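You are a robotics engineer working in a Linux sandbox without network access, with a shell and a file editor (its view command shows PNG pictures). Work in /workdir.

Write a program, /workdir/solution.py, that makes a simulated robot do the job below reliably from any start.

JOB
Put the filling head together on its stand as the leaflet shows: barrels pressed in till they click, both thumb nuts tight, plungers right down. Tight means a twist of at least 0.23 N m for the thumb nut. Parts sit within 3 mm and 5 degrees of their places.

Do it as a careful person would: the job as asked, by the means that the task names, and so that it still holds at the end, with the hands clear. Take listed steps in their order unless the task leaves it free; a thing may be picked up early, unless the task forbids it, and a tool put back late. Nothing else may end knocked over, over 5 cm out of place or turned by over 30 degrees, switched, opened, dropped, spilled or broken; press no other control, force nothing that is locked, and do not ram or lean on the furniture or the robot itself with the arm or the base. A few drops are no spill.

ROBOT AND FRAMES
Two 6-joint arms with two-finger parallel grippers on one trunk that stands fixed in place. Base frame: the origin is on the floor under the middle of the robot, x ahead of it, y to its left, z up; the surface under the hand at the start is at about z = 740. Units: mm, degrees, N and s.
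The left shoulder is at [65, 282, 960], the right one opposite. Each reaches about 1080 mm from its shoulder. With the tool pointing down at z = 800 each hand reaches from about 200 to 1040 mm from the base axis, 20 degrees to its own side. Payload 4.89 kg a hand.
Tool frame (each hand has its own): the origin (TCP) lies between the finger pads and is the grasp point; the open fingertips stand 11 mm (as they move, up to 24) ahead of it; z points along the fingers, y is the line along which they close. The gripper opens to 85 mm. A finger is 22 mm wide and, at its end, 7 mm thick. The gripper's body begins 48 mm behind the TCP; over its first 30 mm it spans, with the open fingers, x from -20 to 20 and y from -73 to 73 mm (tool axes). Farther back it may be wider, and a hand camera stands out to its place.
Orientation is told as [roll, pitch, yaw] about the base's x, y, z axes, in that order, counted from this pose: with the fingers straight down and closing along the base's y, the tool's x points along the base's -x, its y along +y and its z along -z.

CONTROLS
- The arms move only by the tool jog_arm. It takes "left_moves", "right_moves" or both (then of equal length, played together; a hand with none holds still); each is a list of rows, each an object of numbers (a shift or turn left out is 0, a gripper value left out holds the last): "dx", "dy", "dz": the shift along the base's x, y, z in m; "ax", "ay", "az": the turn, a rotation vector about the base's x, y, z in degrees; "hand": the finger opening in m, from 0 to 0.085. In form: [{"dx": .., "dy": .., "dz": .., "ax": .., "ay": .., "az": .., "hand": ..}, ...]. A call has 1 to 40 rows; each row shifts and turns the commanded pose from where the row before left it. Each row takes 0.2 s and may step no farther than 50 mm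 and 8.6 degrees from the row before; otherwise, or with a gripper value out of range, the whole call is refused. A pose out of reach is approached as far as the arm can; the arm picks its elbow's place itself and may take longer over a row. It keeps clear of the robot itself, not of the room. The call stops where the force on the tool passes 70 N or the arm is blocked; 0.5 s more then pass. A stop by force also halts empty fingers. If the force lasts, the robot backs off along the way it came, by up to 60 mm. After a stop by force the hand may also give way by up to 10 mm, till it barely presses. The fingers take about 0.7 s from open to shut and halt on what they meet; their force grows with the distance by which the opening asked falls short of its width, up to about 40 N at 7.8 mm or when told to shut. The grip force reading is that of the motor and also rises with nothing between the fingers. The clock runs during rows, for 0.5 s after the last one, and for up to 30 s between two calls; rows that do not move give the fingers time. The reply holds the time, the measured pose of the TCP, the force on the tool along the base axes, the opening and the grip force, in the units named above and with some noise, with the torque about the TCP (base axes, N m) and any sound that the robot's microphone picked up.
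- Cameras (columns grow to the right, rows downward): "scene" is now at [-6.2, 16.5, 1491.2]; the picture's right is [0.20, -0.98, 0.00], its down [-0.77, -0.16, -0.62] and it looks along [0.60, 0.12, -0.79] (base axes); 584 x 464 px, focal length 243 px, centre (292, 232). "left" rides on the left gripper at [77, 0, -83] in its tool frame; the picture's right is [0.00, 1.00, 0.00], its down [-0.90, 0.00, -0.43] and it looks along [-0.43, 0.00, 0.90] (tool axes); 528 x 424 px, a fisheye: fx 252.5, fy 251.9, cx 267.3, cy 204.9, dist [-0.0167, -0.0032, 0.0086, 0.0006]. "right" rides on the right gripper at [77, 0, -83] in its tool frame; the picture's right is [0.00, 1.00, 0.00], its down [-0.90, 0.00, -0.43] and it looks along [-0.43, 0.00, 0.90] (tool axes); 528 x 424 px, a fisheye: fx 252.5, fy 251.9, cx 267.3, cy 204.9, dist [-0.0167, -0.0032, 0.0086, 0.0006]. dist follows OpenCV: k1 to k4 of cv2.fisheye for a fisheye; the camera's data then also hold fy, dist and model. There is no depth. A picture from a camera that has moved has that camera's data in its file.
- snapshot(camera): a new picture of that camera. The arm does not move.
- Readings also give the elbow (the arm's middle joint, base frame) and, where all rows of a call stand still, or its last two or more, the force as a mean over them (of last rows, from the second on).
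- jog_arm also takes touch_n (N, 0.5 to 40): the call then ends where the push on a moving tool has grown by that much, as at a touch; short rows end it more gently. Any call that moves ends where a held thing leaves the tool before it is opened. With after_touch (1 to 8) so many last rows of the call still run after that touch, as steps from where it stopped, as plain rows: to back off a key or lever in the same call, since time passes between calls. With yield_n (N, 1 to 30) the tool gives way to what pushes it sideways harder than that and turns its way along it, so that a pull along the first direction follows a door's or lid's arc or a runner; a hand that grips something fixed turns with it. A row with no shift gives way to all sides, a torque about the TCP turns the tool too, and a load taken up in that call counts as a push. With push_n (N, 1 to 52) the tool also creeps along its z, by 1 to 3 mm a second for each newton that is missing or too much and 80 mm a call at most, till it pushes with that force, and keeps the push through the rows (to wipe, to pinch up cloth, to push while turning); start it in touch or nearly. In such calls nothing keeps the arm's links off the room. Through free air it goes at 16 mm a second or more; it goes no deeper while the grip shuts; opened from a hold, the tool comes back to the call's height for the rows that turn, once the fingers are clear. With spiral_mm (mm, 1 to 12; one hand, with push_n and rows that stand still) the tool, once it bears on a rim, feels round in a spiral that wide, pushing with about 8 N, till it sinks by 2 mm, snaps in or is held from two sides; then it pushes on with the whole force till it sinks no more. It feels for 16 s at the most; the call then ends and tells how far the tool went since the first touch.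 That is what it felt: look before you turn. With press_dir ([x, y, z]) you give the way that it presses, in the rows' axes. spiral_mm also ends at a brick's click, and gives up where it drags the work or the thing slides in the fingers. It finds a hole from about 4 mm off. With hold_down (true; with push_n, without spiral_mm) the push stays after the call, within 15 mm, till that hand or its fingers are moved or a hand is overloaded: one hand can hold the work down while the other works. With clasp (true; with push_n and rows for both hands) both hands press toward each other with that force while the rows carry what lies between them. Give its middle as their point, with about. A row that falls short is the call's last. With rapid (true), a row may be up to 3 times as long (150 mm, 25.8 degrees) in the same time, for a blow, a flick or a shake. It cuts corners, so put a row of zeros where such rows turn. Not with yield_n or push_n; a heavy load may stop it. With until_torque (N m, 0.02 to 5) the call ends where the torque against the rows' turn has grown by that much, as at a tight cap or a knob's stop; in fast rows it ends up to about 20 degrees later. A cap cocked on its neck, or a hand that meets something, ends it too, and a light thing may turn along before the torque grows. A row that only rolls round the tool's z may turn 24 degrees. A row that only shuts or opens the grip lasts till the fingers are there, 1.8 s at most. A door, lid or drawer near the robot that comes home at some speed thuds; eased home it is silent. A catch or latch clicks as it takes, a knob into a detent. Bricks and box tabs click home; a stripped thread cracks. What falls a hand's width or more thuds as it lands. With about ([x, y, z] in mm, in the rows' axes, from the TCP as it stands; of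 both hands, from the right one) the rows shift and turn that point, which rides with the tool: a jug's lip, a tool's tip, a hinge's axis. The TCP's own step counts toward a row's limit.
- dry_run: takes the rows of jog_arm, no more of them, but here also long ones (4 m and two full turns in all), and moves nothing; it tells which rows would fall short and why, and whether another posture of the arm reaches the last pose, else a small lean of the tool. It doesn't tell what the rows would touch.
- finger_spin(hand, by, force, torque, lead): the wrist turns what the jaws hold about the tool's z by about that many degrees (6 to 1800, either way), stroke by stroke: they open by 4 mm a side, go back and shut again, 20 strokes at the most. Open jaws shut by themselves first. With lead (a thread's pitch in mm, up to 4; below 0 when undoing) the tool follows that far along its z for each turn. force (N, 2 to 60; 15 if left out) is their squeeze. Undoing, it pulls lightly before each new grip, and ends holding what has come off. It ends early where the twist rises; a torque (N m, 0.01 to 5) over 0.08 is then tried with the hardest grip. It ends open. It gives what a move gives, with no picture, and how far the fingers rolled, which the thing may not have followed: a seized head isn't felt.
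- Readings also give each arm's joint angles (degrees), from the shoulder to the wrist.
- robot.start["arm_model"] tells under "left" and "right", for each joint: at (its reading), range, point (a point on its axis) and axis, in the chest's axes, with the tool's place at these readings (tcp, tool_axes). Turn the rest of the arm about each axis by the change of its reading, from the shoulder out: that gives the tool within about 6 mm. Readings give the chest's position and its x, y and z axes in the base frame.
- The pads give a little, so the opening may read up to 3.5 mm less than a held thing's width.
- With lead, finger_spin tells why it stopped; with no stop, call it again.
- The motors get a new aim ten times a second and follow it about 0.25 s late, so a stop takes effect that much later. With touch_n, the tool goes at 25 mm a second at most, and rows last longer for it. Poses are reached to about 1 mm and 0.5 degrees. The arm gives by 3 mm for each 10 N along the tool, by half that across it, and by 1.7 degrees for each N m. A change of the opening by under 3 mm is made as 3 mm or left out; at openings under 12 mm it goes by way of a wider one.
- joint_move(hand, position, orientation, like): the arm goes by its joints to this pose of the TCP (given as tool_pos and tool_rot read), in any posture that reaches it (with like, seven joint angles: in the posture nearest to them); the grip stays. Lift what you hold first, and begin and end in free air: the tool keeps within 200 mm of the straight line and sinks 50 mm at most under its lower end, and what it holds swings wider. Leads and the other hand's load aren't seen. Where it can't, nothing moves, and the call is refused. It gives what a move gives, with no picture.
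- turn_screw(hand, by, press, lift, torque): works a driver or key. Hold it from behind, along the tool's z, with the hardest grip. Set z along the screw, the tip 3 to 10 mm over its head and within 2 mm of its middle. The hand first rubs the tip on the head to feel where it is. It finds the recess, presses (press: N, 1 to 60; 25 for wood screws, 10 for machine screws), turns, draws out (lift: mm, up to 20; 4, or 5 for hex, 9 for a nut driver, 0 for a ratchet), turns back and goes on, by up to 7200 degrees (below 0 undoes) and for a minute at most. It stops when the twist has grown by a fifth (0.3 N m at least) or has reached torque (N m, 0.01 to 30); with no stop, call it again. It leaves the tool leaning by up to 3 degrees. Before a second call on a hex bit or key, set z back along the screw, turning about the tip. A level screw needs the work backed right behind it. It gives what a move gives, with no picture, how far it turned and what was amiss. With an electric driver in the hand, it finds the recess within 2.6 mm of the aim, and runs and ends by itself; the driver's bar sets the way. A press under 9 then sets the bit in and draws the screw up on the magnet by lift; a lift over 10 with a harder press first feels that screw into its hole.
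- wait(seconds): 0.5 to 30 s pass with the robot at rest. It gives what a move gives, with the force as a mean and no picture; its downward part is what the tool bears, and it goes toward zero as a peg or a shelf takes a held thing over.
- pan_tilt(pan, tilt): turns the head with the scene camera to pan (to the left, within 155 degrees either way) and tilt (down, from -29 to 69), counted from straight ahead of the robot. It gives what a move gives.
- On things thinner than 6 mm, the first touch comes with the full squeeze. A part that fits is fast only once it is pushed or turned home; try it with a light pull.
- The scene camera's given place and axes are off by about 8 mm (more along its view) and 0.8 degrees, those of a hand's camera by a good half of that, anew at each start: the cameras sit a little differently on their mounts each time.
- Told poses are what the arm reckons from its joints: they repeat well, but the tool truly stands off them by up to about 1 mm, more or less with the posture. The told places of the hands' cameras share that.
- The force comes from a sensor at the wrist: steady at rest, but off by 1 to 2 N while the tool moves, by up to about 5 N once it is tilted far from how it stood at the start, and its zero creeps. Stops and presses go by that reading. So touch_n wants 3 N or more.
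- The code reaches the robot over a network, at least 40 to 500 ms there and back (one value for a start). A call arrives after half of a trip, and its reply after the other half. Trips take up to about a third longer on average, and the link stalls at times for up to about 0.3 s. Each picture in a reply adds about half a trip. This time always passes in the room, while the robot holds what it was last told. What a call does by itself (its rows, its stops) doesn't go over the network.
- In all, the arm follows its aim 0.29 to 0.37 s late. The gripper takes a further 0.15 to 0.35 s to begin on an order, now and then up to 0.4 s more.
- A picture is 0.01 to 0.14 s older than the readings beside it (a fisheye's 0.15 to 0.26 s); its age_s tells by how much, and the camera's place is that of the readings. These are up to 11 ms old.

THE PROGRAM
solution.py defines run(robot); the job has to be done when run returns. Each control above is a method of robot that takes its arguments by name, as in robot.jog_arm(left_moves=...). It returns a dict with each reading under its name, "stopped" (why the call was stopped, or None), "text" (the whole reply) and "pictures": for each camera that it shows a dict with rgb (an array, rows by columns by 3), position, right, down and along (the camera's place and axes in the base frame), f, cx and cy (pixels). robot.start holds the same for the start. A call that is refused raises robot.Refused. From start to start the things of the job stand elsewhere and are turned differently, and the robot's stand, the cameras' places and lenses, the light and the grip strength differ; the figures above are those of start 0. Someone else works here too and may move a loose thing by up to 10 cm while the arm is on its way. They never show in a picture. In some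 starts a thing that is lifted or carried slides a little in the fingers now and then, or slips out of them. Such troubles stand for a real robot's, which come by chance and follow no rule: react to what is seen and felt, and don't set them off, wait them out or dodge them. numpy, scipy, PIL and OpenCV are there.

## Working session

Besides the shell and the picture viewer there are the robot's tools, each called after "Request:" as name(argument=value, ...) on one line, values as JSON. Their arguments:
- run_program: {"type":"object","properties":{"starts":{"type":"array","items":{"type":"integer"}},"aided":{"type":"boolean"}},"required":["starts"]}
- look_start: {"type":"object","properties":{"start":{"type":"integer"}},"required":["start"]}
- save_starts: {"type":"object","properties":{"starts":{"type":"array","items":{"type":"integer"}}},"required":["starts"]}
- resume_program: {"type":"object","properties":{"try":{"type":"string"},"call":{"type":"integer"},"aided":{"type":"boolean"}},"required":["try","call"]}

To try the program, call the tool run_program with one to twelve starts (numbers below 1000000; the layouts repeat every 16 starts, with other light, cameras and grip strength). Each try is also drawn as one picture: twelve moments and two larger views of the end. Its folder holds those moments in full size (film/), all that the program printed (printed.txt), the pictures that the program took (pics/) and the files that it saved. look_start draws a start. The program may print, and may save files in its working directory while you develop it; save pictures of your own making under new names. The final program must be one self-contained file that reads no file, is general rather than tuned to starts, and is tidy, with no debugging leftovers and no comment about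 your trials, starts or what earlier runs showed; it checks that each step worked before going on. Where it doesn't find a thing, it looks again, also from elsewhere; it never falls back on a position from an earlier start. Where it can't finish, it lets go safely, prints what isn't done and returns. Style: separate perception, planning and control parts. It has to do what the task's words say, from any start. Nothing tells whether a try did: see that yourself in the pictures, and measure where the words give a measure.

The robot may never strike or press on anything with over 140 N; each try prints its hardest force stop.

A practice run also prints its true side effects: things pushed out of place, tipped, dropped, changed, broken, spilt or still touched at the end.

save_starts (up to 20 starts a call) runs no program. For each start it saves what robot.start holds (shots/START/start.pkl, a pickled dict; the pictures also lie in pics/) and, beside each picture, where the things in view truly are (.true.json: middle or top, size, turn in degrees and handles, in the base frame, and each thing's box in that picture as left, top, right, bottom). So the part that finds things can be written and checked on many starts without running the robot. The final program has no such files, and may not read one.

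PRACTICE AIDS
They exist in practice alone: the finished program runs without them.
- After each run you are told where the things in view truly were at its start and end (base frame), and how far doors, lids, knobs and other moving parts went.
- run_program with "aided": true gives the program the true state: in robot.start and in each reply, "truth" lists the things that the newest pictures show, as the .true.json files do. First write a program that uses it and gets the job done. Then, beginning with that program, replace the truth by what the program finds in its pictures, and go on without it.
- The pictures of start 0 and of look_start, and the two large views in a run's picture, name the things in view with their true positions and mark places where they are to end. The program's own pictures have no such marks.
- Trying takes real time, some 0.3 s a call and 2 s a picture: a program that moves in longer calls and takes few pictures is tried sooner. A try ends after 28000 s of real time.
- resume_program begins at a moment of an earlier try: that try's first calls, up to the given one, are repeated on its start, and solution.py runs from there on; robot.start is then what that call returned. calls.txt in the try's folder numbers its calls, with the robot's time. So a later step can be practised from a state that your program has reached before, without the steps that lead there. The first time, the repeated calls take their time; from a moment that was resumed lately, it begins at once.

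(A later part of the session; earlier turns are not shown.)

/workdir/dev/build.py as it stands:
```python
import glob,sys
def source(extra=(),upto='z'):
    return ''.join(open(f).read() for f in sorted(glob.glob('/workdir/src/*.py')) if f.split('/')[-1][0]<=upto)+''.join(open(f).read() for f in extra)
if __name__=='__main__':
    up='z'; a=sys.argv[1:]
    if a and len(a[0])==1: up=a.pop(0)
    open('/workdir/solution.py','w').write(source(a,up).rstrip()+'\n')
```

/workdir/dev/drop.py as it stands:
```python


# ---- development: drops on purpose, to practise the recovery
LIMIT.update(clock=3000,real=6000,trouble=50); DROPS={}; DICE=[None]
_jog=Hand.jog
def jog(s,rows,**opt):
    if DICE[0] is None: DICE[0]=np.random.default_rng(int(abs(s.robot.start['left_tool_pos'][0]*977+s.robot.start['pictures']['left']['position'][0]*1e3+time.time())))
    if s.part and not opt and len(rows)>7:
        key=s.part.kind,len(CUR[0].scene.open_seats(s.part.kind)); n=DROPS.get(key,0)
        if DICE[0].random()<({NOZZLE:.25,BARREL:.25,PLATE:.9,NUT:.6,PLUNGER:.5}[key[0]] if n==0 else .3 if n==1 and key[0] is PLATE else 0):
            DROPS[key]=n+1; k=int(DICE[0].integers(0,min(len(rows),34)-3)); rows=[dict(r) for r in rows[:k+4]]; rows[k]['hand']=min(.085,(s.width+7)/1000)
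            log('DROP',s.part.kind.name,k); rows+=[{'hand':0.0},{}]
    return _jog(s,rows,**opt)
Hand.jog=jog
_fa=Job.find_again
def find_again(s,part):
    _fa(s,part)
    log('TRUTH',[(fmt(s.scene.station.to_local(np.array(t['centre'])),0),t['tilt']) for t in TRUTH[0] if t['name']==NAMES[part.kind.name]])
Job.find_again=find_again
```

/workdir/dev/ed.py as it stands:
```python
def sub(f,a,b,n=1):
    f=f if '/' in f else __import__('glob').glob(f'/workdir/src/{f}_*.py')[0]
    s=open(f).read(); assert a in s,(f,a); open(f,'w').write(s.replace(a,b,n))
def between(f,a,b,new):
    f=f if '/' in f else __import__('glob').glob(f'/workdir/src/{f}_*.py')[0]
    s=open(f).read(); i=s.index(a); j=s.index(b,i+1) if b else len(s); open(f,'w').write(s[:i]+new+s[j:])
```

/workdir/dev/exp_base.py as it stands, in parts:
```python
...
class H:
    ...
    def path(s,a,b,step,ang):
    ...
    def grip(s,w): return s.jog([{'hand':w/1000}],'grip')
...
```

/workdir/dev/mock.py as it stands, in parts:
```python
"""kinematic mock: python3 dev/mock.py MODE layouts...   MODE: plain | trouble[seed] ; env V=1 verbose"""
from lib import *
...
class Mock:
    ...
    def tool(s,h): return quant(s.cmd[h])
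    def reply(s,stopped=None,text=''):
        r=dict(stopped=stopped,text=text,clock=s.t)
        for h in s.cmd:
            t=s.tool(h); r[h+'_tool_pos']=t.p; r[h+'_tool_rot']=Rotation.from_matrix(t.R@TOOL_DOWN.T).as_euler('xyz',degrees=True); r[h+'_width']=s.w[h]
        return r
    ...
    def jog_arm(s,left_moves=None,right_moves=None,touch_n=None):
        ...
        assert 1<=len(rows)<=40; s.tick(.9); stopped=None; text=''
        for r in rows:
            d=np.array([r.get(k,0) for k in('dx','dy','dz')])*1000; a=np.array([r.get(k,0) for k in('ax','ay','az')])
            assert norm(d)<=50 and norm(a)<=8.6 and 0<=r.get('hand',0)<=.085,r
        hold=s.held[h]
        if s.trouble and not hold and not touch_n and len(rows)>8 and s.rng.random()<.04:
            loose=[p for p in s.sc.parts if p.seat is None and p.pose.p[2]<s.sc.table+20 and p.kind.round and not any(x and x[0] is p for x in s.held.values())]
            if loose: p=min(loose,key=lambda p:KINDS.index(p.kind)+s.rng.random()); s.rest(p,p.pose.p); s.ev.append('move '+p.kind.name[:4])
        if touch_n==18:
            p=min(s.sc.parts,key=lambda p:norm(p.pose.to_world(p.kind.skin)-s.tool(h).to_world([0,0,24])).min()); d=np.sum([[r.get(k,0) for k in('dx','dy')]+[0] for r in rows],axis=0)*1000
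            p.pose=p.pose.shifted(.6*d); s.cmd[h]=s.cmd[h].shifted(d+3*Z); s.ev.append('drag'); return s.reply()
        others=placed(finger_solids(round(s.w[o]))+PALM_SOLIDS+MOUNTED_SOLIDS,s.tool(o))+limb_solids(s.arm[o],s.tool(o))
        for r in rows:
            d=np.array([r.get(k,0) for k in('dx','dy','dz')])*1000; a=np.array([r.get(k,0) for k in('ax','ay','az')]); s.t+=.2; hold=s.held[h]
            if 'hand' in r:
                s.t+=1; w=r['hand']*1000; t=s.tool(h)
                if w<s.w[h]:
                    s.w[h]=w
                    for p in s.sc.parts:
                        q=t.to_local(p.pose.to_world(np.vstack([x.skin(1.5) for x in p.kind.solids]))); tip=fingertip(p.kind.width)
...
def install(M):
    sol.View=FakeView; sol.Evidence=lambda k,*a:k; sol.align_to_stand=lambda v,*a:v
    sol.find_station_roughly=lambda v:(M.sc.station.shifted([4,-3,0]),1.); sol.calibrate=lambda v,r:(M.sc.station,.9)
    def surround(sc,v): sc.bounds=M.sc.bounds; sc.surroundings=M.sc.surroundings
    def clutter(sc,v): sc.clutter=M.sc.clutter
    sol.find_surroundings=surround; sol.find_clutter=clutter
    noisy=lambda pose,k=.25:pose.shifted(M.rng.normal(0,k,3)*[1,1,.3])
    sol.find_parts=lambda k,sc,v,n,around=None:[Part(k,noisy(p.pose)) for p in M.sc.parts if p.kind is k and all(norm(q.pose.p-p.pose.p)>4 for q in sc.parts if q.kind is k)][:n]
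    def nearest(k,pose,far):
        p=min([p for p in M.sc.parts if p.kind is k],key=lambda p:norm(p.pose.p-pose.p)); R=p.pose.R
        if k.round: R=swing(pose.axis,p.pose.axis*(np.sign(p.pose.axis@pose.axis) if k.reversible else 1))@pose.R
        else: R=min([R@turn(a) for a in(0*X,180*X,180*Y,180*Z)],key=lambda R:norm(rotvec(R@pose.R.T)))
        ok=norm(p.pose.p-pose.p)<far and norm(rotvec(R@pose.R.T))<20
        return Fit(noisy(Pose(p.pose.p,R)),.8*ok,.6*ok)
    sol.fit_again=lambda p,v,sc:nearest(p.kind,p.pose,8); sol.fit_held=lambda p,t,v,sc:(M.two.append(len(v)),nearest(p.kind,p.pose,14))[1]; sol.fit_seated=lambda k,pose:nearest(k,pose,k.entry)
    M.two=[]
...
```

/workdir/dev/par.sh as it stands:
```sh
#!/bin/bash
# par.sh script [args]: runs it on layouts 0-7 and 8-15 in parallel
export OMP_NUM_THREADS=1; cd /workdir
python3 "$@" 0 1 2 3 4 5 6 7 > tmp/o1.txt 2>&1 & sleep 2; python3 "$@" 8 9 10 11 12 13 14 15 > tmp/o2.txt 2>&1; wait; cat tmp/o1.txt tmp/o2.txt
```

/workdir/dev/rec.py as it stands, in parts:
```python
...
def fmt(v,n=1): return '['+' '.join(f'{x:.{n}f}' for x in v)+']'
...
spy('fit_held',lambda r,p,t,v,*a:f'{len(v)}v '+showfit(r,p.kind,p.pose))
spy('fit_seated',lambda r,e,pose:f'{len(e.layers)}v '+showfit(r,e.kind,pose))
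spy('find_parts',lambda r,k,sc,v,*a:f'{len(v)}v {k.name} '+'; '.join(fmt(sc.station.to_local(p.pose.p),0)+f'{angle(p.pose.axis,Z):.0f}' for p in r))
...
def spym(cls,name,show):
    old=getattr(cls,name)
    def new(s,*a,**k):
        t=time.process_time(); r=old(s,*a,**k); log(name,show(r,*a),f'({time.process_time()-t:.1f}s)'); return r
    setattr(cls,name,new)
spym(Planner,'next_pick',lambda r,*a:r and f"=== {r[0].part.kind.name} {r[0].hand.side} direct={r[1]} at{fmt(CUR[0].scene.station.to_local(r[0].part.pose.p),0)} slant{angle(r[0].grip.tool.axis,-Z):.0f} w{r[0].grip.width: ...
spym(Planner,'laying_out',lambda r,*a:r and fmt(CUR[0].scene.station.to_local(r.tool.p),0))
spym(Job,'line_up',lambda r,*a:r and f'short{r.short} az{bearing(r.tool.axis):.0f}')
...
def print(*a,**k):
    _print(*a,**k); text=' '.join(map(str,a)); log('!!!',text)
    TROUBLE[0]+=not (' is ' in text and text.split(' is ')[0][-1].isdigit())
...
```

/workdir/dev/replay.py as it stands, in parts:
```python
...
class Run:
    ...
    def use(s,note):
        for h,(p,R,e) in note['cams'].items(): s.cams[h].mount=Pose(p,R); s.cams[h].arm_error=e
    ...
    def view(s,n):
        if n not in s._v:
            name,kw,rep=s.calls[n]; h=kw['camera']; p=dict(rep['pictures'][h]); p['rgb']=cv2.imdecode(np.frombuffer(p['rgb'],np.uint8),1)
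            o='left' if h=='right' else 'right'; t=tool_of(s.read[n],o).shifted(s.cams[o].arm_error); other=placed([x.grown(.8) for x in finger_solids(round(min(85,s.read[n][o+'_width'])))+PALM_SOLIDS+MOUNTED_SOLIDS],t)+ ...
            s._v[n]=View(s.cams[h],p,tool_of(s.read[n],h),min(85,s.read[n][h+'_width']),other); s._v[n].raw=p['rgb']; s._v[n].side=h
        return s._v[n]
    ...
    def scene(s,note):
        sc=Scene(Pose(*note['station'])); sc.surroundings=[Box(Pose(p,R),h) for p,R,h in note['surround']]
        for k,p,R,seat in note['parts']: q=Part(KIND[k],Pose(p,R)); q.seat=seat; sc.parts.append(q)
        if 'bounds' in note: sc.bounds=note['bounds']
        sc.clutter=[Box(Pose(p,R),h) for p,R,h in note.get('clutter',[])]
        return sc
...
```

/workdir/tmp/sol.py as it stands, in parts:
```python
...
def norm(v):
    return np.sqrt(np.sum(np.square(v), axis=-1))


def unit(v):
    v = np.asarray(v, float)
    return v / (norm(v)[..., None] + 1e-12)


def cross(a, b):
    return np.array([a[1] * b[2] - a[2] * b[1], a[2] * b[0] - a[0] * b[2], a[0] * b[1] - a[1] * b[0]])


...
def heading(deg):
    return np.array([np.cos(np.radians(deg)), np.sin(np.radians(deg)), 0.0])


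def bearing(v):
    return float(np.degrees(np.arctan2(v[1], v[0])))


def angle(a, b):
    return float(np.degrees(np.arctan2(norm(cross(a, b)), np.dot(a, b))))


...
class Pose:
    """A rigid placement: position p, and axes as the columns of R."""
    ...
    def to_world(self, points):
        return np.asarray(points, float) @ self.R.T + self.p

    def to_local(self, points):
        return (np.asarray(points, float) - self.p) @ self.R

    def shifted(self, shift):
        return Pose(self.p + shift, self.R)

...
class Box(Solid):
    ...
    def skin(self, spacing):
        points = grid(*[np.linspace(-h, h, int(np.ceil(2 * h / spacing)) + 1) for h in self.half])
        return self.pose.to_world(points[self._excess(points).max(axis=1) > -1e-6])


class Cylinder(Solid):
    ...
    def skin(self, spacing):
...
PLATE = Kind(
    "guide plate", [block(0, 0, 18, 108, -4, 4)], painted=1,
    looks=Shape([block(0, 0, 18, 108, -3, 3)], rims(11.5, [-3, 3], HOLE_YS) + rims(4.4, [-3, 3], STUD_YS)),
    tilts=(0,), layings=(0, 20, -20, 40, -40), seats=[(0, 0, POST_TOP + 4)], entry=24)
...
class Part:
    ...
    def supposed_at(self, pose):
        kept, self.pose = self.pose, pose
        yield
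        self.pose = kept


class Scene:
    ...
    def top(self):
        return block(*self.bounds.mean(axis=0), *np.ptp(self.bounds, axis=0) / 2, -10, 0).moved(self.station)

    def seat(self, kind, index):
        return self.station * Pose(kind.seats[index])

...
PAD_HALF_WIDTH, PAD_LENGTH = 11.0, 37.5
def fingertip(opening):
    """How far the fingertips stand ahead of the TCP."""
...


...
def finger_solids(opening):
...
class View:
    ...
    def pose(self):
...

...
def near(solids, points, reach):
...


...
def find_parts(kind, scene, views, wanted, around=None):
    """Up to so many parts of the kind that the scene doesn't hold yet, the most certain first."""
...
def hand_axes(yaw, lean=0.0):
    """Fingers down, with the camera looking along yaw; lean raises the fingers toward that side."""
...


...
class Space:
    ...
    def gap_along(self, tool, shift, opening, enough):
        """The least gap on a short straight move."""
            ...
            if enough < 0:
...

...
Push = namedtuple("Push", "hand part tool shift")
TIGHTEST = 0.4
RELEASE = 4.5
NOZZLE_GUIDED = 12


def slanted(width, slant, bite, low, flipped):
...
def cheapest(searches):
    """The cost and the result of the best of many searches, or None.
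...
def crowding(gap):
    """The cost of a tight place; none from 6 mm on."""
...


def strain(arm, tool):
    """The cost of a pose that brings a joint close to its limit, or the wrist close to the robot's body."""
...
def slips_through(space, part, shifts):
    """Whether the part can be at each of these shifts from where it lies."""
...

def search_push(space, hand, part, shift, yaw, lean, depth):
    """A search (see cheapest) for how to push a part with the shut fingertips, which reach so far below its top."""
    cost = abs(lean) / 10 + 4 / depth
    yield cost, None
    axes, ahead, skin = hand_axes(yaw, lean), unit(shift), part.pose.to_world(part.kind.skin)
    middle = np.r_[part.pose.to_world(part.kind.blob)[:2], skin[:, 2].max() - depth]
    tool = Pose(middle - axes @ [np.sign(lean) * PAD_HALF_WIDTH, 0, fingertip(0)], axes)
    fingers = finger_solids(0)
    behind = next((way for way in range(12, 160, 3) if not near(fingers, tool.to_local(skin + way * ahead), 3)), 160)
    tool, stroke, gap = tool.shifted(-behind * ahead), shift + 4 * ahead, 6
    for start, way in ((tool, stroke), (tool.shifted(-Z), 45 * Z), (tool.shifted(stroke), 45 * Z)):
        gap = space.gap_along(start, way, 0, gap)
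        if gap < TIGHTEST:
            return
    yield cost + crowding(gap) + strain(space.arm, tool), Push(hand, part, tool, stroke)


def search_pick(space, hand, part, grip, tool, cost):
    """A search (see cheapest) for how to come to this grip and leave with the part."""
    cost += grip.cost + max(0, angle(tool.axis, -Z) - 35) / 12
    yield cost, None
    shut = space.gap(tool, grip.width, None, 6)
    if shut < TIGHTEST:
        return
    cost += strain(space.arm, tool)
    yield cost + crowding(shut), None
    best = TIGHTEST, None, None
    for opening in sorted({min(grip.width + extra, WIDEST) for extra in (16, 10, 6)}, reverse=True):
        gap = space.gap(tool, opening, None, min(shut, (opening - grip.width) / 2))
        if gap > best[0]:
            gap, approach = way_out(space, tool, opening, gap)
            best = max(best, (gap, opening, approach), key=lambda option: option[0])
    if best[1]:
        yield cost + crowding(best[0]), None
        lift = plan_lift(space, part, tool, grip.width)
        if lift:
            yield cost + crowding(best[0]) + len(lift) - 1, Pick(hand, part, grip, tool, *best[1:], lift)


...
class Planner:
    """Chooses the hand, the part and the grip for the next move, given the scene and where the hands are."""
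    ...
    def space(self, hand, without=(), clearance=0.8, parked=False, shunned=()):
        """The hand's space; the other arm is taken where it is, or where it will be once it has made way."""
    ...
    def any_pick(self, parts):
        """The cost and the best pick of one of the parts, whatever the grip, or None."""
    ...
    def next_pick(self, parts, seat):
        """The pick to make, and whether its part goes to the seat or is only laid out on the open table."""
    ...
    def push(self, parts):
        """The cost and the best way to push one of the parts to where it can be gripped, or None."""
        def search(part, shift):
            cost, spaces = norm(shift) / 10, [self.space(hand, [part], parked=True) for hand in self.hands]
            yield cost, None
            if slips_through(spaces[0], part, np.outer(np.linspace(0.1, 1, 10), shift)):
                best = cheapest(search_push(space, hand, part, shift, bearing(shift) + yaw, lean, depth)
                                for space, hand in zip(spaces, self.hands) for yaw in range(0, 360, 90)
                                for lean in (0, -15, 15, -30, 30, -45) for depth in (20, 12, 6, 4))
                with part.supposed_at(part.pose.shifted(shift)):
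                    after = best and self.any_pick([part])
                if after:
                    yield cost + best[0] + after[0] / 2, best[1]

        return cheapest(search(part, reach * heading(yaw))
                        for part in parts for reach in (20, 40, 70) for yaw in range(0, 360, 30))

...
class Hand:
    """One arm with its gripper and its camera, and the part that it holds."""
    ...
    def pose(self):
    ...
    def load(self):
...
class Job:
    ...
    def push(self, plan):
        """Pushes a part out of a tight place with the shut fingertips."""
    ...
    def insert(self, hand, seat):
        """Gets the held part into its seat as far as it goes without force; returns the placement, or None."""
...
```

```bash
cd /workdir && export OMP_NUM_THREADS=1 && PYTHONPATH=dev python3 - <<'E'
from ed import *
between('dev/mock.py','        if touch_n==18:','        others=placed','''        if touch_n==10 and s.w[h]==0 and not hold:
            p=min(s.sc.parts,key=lambda p:norm(p.pose.to_world(p.kind.skin)-s.tool(h).to_world([0,0,24])).min()); d=np.sum([[r.get(k,0) for k in('dx','dy')]+[0] for r in rows],axis=0)*1000
            p.pose=p.pose.shifted(d-3*unit(d)); s.cmd[h]=s.cmd[h].shifted(d); s.ev.append('push'); return s.reply()
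''')
sub('dev/mock.py','sol.fit_seated=lambda k,pose:','sol.fit_seated=lambda k,pose,rise:')
sub('dev/rec.py','lambda r,e,pose:','lambda r,e,pose,rise:')
sub('dev/rec.py',"spym(Planner,'laying_out'","spym(Planner,'push',lambda r,*a:r and f\"{r[1].hand.side} {fmt(CUR[0].scene.station.to_local(r[1].tool.p),0)} by{fmt(r[1].shift,0)} lean{angle(r[1].tool.axis,-Z):.0f}\")\nspym(Job,'straighten',lambda r,hand,seat:f'{r} part-seat {fmt(hand.part.pose.p-seat.p)}')\nspym(Planner,'laying_out'")
E
cat > tmp/t79.py <<'E'
import sys; sys.path.insert(0,'/workdir/dev')
from replay import *
C=pickle.load(open('/workdir/tmp/cases.pkl','rb'))
for i in map(int,sys.argv[1:]):
    c=C[i]; r=Run(c['run']); r.use(c['note']); sc=r.scene(c['note']); V=[r.view(x) for x in c['snaps']]
    part=find_parts(PLATE,sc,V,1,np.array(c['truth'][0]['centre']))[0]; sc.parts.append(part)
    class R: start=r.start
    H=[Hand(R,h,dict(r.start)) for h in('left','right')]; P=Planner(sc,H); t=time.time()
    p=P.next_pick([part],sc.seat(PLATE,0)); print(i,p and (p[0].hand.side,p[1],p[0].part.kind.name,round(p[0].grip.width),part.pose.to_local(p[0].tool.p).round(),round(angle(p[0].tool.axis,-Z)),p[0].opening,p[0].lift),round(time.time()-t,1))
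    if not p: t=time.time(); p=P.push([part]); print('  push',p and (p[0],p[1].hand.side,sc.station.to_local(p[1].tool.p),p[1].shift,p[1].tool.axis),round(time.time()-t,1))
E
python3 tmp/t79.py 42 167 195 144 145 > tmp/c1.txt & sleep 2; python3 tmp/t79.py 130 238 239 240 43; wait; cat tmp/c1.txt
```

```text
130 ('right', False, 'guide plate', 36, array([  0., -70.,  20.]), 4, np.float64(52.0), [array([ 0.,  0., 45.])]) 1.9
238 ('left', True, 'guide plate', 36, array([-0., 30., 12.]), 2, np.float64(46.0), [array([ 0.,  0., 45.])]) 0.2
239 None 0.2
  push (np.float64(15.743042764082045), 'left', array([-75.54,  63.04,  31.58]), array([ -0., -74.,   0.]), array([ 0.5 , -0.  , -0.87])) 20.8
240 None 0.1
  push None 39.2
43 ('right', False, 'guide plate', 37, array([-4., -0., 18.]), 18, np.float64(52.87660715295908), [array([ 0.,  0., 40.])]) 0.3
42 ('right', False, 'guide plate', 36, array([  0., -70.,  20.]), 56, np.float64(52.0), [array([ 0.,  0., 40.])]) 1.5
167 ('left', False, 'guide plate', 25, array([-24.,   0., -14.]), 39, np.float64(34.928203230275514), [array([ 0.,  0., 40.])]) 0.5
195 ('right', True, 'guide plate', 36, array([  0., -30.,  20.]), 56, np.float64(42.0), [array([ 0.,  0., 40.])]) 0.3
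144 ('left', False, 'guide plate', 36, array([ -6., 100.,  14.]), 3, np.float64(52.141529619740034), [array([ 0.,  0., 45.])]) 0.4
145 ('left', False, 'guide plate', 25, array([-18.,   0.,  11.]), 31, np.float64(40.928203230275514), [array([ 0.,  0., 40.])]) 0.1
```

```bash
cd /workdir && time timeout 575 dev/par.sh dev/mock.py upset2 | cut -c1-330
```

```text
0: ok t1194 calls308 snaps98 lay6 single0/12 slowest2 real53 ['guid1', 'plun88', 'nozz72', 'barr0', 'barr0', 'thum180', 'thum180']  
1: ok t1225 calls321 snaps102 lay7 single0/12 slowest2 real49 ['guid90', 'nozz72', 'nozz72', 'nozz180', 'thum180', 'thum180']  
2: ok t1182 calls307 snaps98 lay6 single0/12 slowest3 real51 ['guid90', 'nozz72', 'barr0', 'barr0', 'thum90', 'thum180']  
3: ok t1170 calls309 snaps98 lay6 single0/12 slowest2 real52 ['guid0', 'plun88', 'nozz180', 'barr0', 'barr0', 'thum180', 'thum180']  
4: ok t1177 calls306 snaps98 lay6 single0/12 slowest3 real58 ['guid0', 'plun88', 'plun88', 'nozz180', 'nozz72', 'thum180', 'thum90']  
5: ok t1270 calls327 snaps102 lay7 single0/12 slowest3 real73 ['guid90', 'plun88', 'nozz72', 'nozz72', 'barr0', 'thum90', 'thum180']  
6: ok t1147 calls302 snaps98 lay6 single0/12 slowest2 real59 ['guid90', 'nozz72', 'thum180', 'thum180']  
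7: ok t1130 calls291 snaps94 lay5 single0/12 slowest3 real48 ['guid0', 'barr0', 'thum90', 'thum90']  
8: ok t1183 calls311 snaps98 lay6 single0/12 slowest3 real54 ['guid90', 'plun88', 'thum90', 'thum90']  
9: ok t1193 calls308 snaps98 lay6 single0/12 slowest3 real54 ['guid25', 'plun88', 'nozz180', 'thum90', 'thum90']  
10: ok t1169 calls305 snaps98 lay6 single0/12 slowest2 real41 ['guid90', 'plun88', 'plun88', 'barr0', 'thum90', 'thum180']  
11: ok t1165 calls302 snaps98 lay6 single0/12 slowest2 real43 ['guid90', 'nozz180', 'thum90', 'thum180']  
12: ok t1188 calls314 snaps102 lay7 single0/12 slowest3 real54 ['guid25', 'barr0', 'barr0', 'thum180', 'thum90']  
13: ok t1223 calls308 snaps96 lay6 single1/12 slowest5 real74 ['guid25', 'plun88', 'plun88', 'nozz72', 'barr0', 'thum180', 'thum90']  
14: ok t1154 calls299 snaps96 lay6 single1/12 slowest3 real60 ['guid0', 'nozz180', 'nozz180', 'barr0', 'thum90', 'thum180']  
15: ok t1280 calls337 snaps106 lay8 single0/12 slowest3 real63 ['guid32', 'plun88', 'barr0', 'thum90', 'thum90']  
real	7m35.902s
user	14m59.482s
sys	0m0.500s
```

```bash
cd /workdir && export OMP_NUM_THREADS=1 && PYTHONPATH=dev python3 - <<'E'
from ed import *
between('m','    fingers = finger_solids(0)','    tool, stroke, gap =','''    behind = PAD_HALF_WIDTH + np.max((middle - skin[np.abs((skin - middle) @ cross(ahead, Z)) < 14]) @ ahead)
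    while near(finger_solids(0), tool.to_local(skin + behind * ahead), 3):
        behind += 2
''')
E
python3 tmp/t79.py 239 > tmp/c1.txt & sleep 2; python3 tmp/t79.py 240; wait; cat tmp/c1.txt
```

```text
240 None 2.0
  push None 6.1
239 None 2.0
  push None 3.9
```

```bash
cd /workdir && export OMP_NUM_THREADS=1 && cat >> tmp/t79.py <<'E'
    for yaw in(90,270):
      for reach in(20,40,70):
        shift=reach*heading(yaw); S=[P.space(h,[part],parked=True) for h in H]
        ok=slips_through(S[0],part,np.outer(np.linspace(0.1, 1, 10), shift))
        best = cheapest(search_push(space, hand, part, shift, bearing(shift) + yaw, lean, depth) for space, hand in zip(S, H) for yaw in range(0, 360, 90) for lean in (0, -15, 15, -30, 30, -45) for depth in (20, 12, 6, 4))
        with part.supposed_at(part.pose.shifted(shift)): a=P.any_pick([part])
        print(yaw,reach,ok,best and (best[0],sc.station.to_local(best[1].tool.p)),a and a[0])
    print([(p.kind.name,sc.station.to_local(p.pose.p).round()) for p in sc.parts if p.seat is None])
E
python3 tmp/t79.py 240
```

```text
240 None 1.9
  push None 6.4
90 20 True (np.float64(2.444254265714214), array([ -66.93, -114.68,   28.24])) None
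90 40 False (np.float64(2.4468354647057144), array([ -66.93, -114.68,   28.24])) None
90 70 False (np.float64(2.4507198309428855), array([ -66.93, -114.68,   28.24])) None
270 20 True None None
270 40 True None 9.18453865574337
270 70 True None 7.64049537919426
[('plunger', array([  10., -171.,   62.])), ('plunger', array([  10., -259.,   63.])), ('plunger', array([  10., -215.,   62.])), ('thumb nut', array([-138., -156.,    9.])), ('thumb nut', array([ 103., -266.,    8.])), ('guide plate', array([-71.,  11.,   4.]))]
```

```bash
cd /workdir && export OMP_NUM_THREADS=1 && PYTHONPATH=dev python3 - <<'E'
from ed import *
between('m','def search_push(','def search_pick(','''def search_push(space, hand, part, shift, axes, depth, in_hole):
    """A search (see cheapest) for how to push a part with the shut fingertips, from behind or in its middle hole.

    They reach so far below its top.
    """
    cost = angle(axes[:, 2], -Z) / 10 + 4 / depth + in_hole
    yield cost, None
    ahead, skin = unit(shift), part.pose.to_world(part.kind.skin)
    middle = np.r_[part.pose.to_world(part.kind.blob)[:2], skin[:, 2].max() - depth]
    tool = Pose(middle - axes @ [-np.sign(axes[2, 0].round(2)) * PAD_HALF_WIDTH, 0, fingertip(0)], axes)
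    rear = np.max((middle - skin[np.abs((skin - middle) @ cross(ahead, Z)) < 14]) @ ahead)
    for behind in [0] if in_hole else rear + np.arange(10, 40, 2):
        if not near(finger_solids(0), tool.to_local(skin + behind * ahead), 2.5):
            break
    else:
        return
    tool, stroke, gap = tool.shifted(-behind * ahead), shift + 4 * ahead, 6
    for start, way in ((tool, stroke), (tool.shifted(-Z), 45 * Z), (tool.shifted(stroke), 45 * Z)):
        gap = space.gap_along(start, way, 0, gap)
        if gap < TIGHTEST:
            return
    yield cost + crowding(gap) + strain(space.arm, tool), Push(hand, part, tool, stroke)


''')
between('m','                best = cheapest(search_push(','                with part.supposed_at(part.pose.shifted(shift))','''                stances = [hand_axes(bearing(shift) + yaw, lean) for yaw in range(0, 360, 90) for lean in PUSHING_LEANS]
                best = cheapest(search_push(space, hand, part, shift, axes, *contact)
                                for space, hand in zip(spaces, self.hands) for axes in stances
                                for contact in product((20, 12, 6, 4), {False, part.kind is PLATE}))
''')
sub('m','NOZZLE_GUIDED = 12\n','NOZZLE_GUIDED = 12\nPUSHING_LEANS = 0, -15, 15, -30, 30, -45\n')
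sub('m','cost, spaces = norm(shift) / 10,','cost, spaces = norm(shift) / 30,')
sub('m','for reach in (20, 40, 70) for yaw','for reach in (20, 45, 80, 130) for yaw')
E
sed -i '/for yaw in(90,270)/,$d' tmp/t79.py; python3 tmp/t79.py 239 > tmp/c1.txt & sleep 2; python3 tmp/t79.py 240; wait; cat tmp/c1.txt; python3 -c "
import sys; sys.path.insert(0,'dev')
from lib import *
print(hand_axes(0,30), hand_axes(0,30)@[11,0,0])"
```

```text
240 None 1.8
  push (np.float64(12.039082850033827), 'left', array([-66.83, 128.69,  30.24]), array([ -0., -49.,   0.]), array([ 0.26, -0.  , -0.97])) 9.1
239 None 1.7
  push (np.float64(11.485412542932554), 'left', array([-75.56,  21.04,  31.58]), array([ -0., -84.,   0.]), array([ 0.5 , -0.  , -0.87])) 5.6
[[-0.87  0.    0.5 ]
 [ 0.    1.    0.  ]
 [-0.5   0.   -0.87]] [-9.53  0.   -5.5 ]
```

```bash
cd /workdir && export OMP_NUM_THREADS=1 && sed -i 's/{NOZZLE:.25,BARREL:.25,PLATE:.9,NUT:.6,PLUNGER:.5}/{NOZZLE:.12,BARREL:.12,PLATE:1,NUT:.3,PLUNGER:.2}/; s/else .3 if n==1/else .2 if n==1/; s/k=int(DICE\[0\].integers(0,min(len(rows),34)-3))/k=int(DICE[0].integers(len(rows)\/\/3 if key[0] is PLATE and n==0 and len(rows)<34 else 0,min(len(rows),34)-3))/' dev/drop.py && grep -n "DICE\[0\].random\|integers" dev/drop.py && (timeout 400 python3 dev/mock.py trouble7 1 2 3 > tmp/o1.txt 2>&1 & sleep 2; timeout 400 python3 dev/mock.py plain 4 9 14; wait; cat tmp/o1.txt) | cut -c1-300; python3 dev/build.py dev/rec.py dev/drop.py
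```

```text
10:        if DICE[0].random()<({NOZZLE:.12,BARREL:.12,PLATE:1,NUT:.3,PLUNGER:.2}[key[0]] if n==0 else .2 if n==1 and key[0] is PLATE else 0):
11:            DROPS[key]=n+1; k=int(DICE[0].integers(len(rows)//3 if key[0] is PLATE and n==0 and len(rows)<34 else 0,min(len(rows),34)-3)); rows=[dict(r) for r in rows[:k+4]]; rows[k]['hand']=min(.085,(s.width+7)/1000)
4: ok t1033 calls263 snaps86 lay3 single0/12 slowest3 real50   
9: ok t951 calls233 snaps78 lay1 single0/12 slowest3 real45   
14: ok t920 calls229 snaps76 lay1 single1/12 slowest2 real40   
1: ok t1438 calls389 snaps126 lay9 single0/12 slowest3 real79 ['drop nozz180', 'move nozz', 'slide barr', 'slide barr', 'move thum', 'drop thum90', 'slide thum', 'slide thum', 'slide thum', 'move thum']  
2: ok t953 calls233 snaps78 lay1 single0/12 slowest3 real46 ['move nozz', 'slide nozz', 'slide guid', 'slide thum']  
3: ok t1060 calls271 snaps90 lay2 single0/12 slowest1 real42 ['move nozz', 'move nozz', 'move barr', 'drop barr0', 'slide guid', 'slide thum', 'slide thum', 'slide plun']  
```

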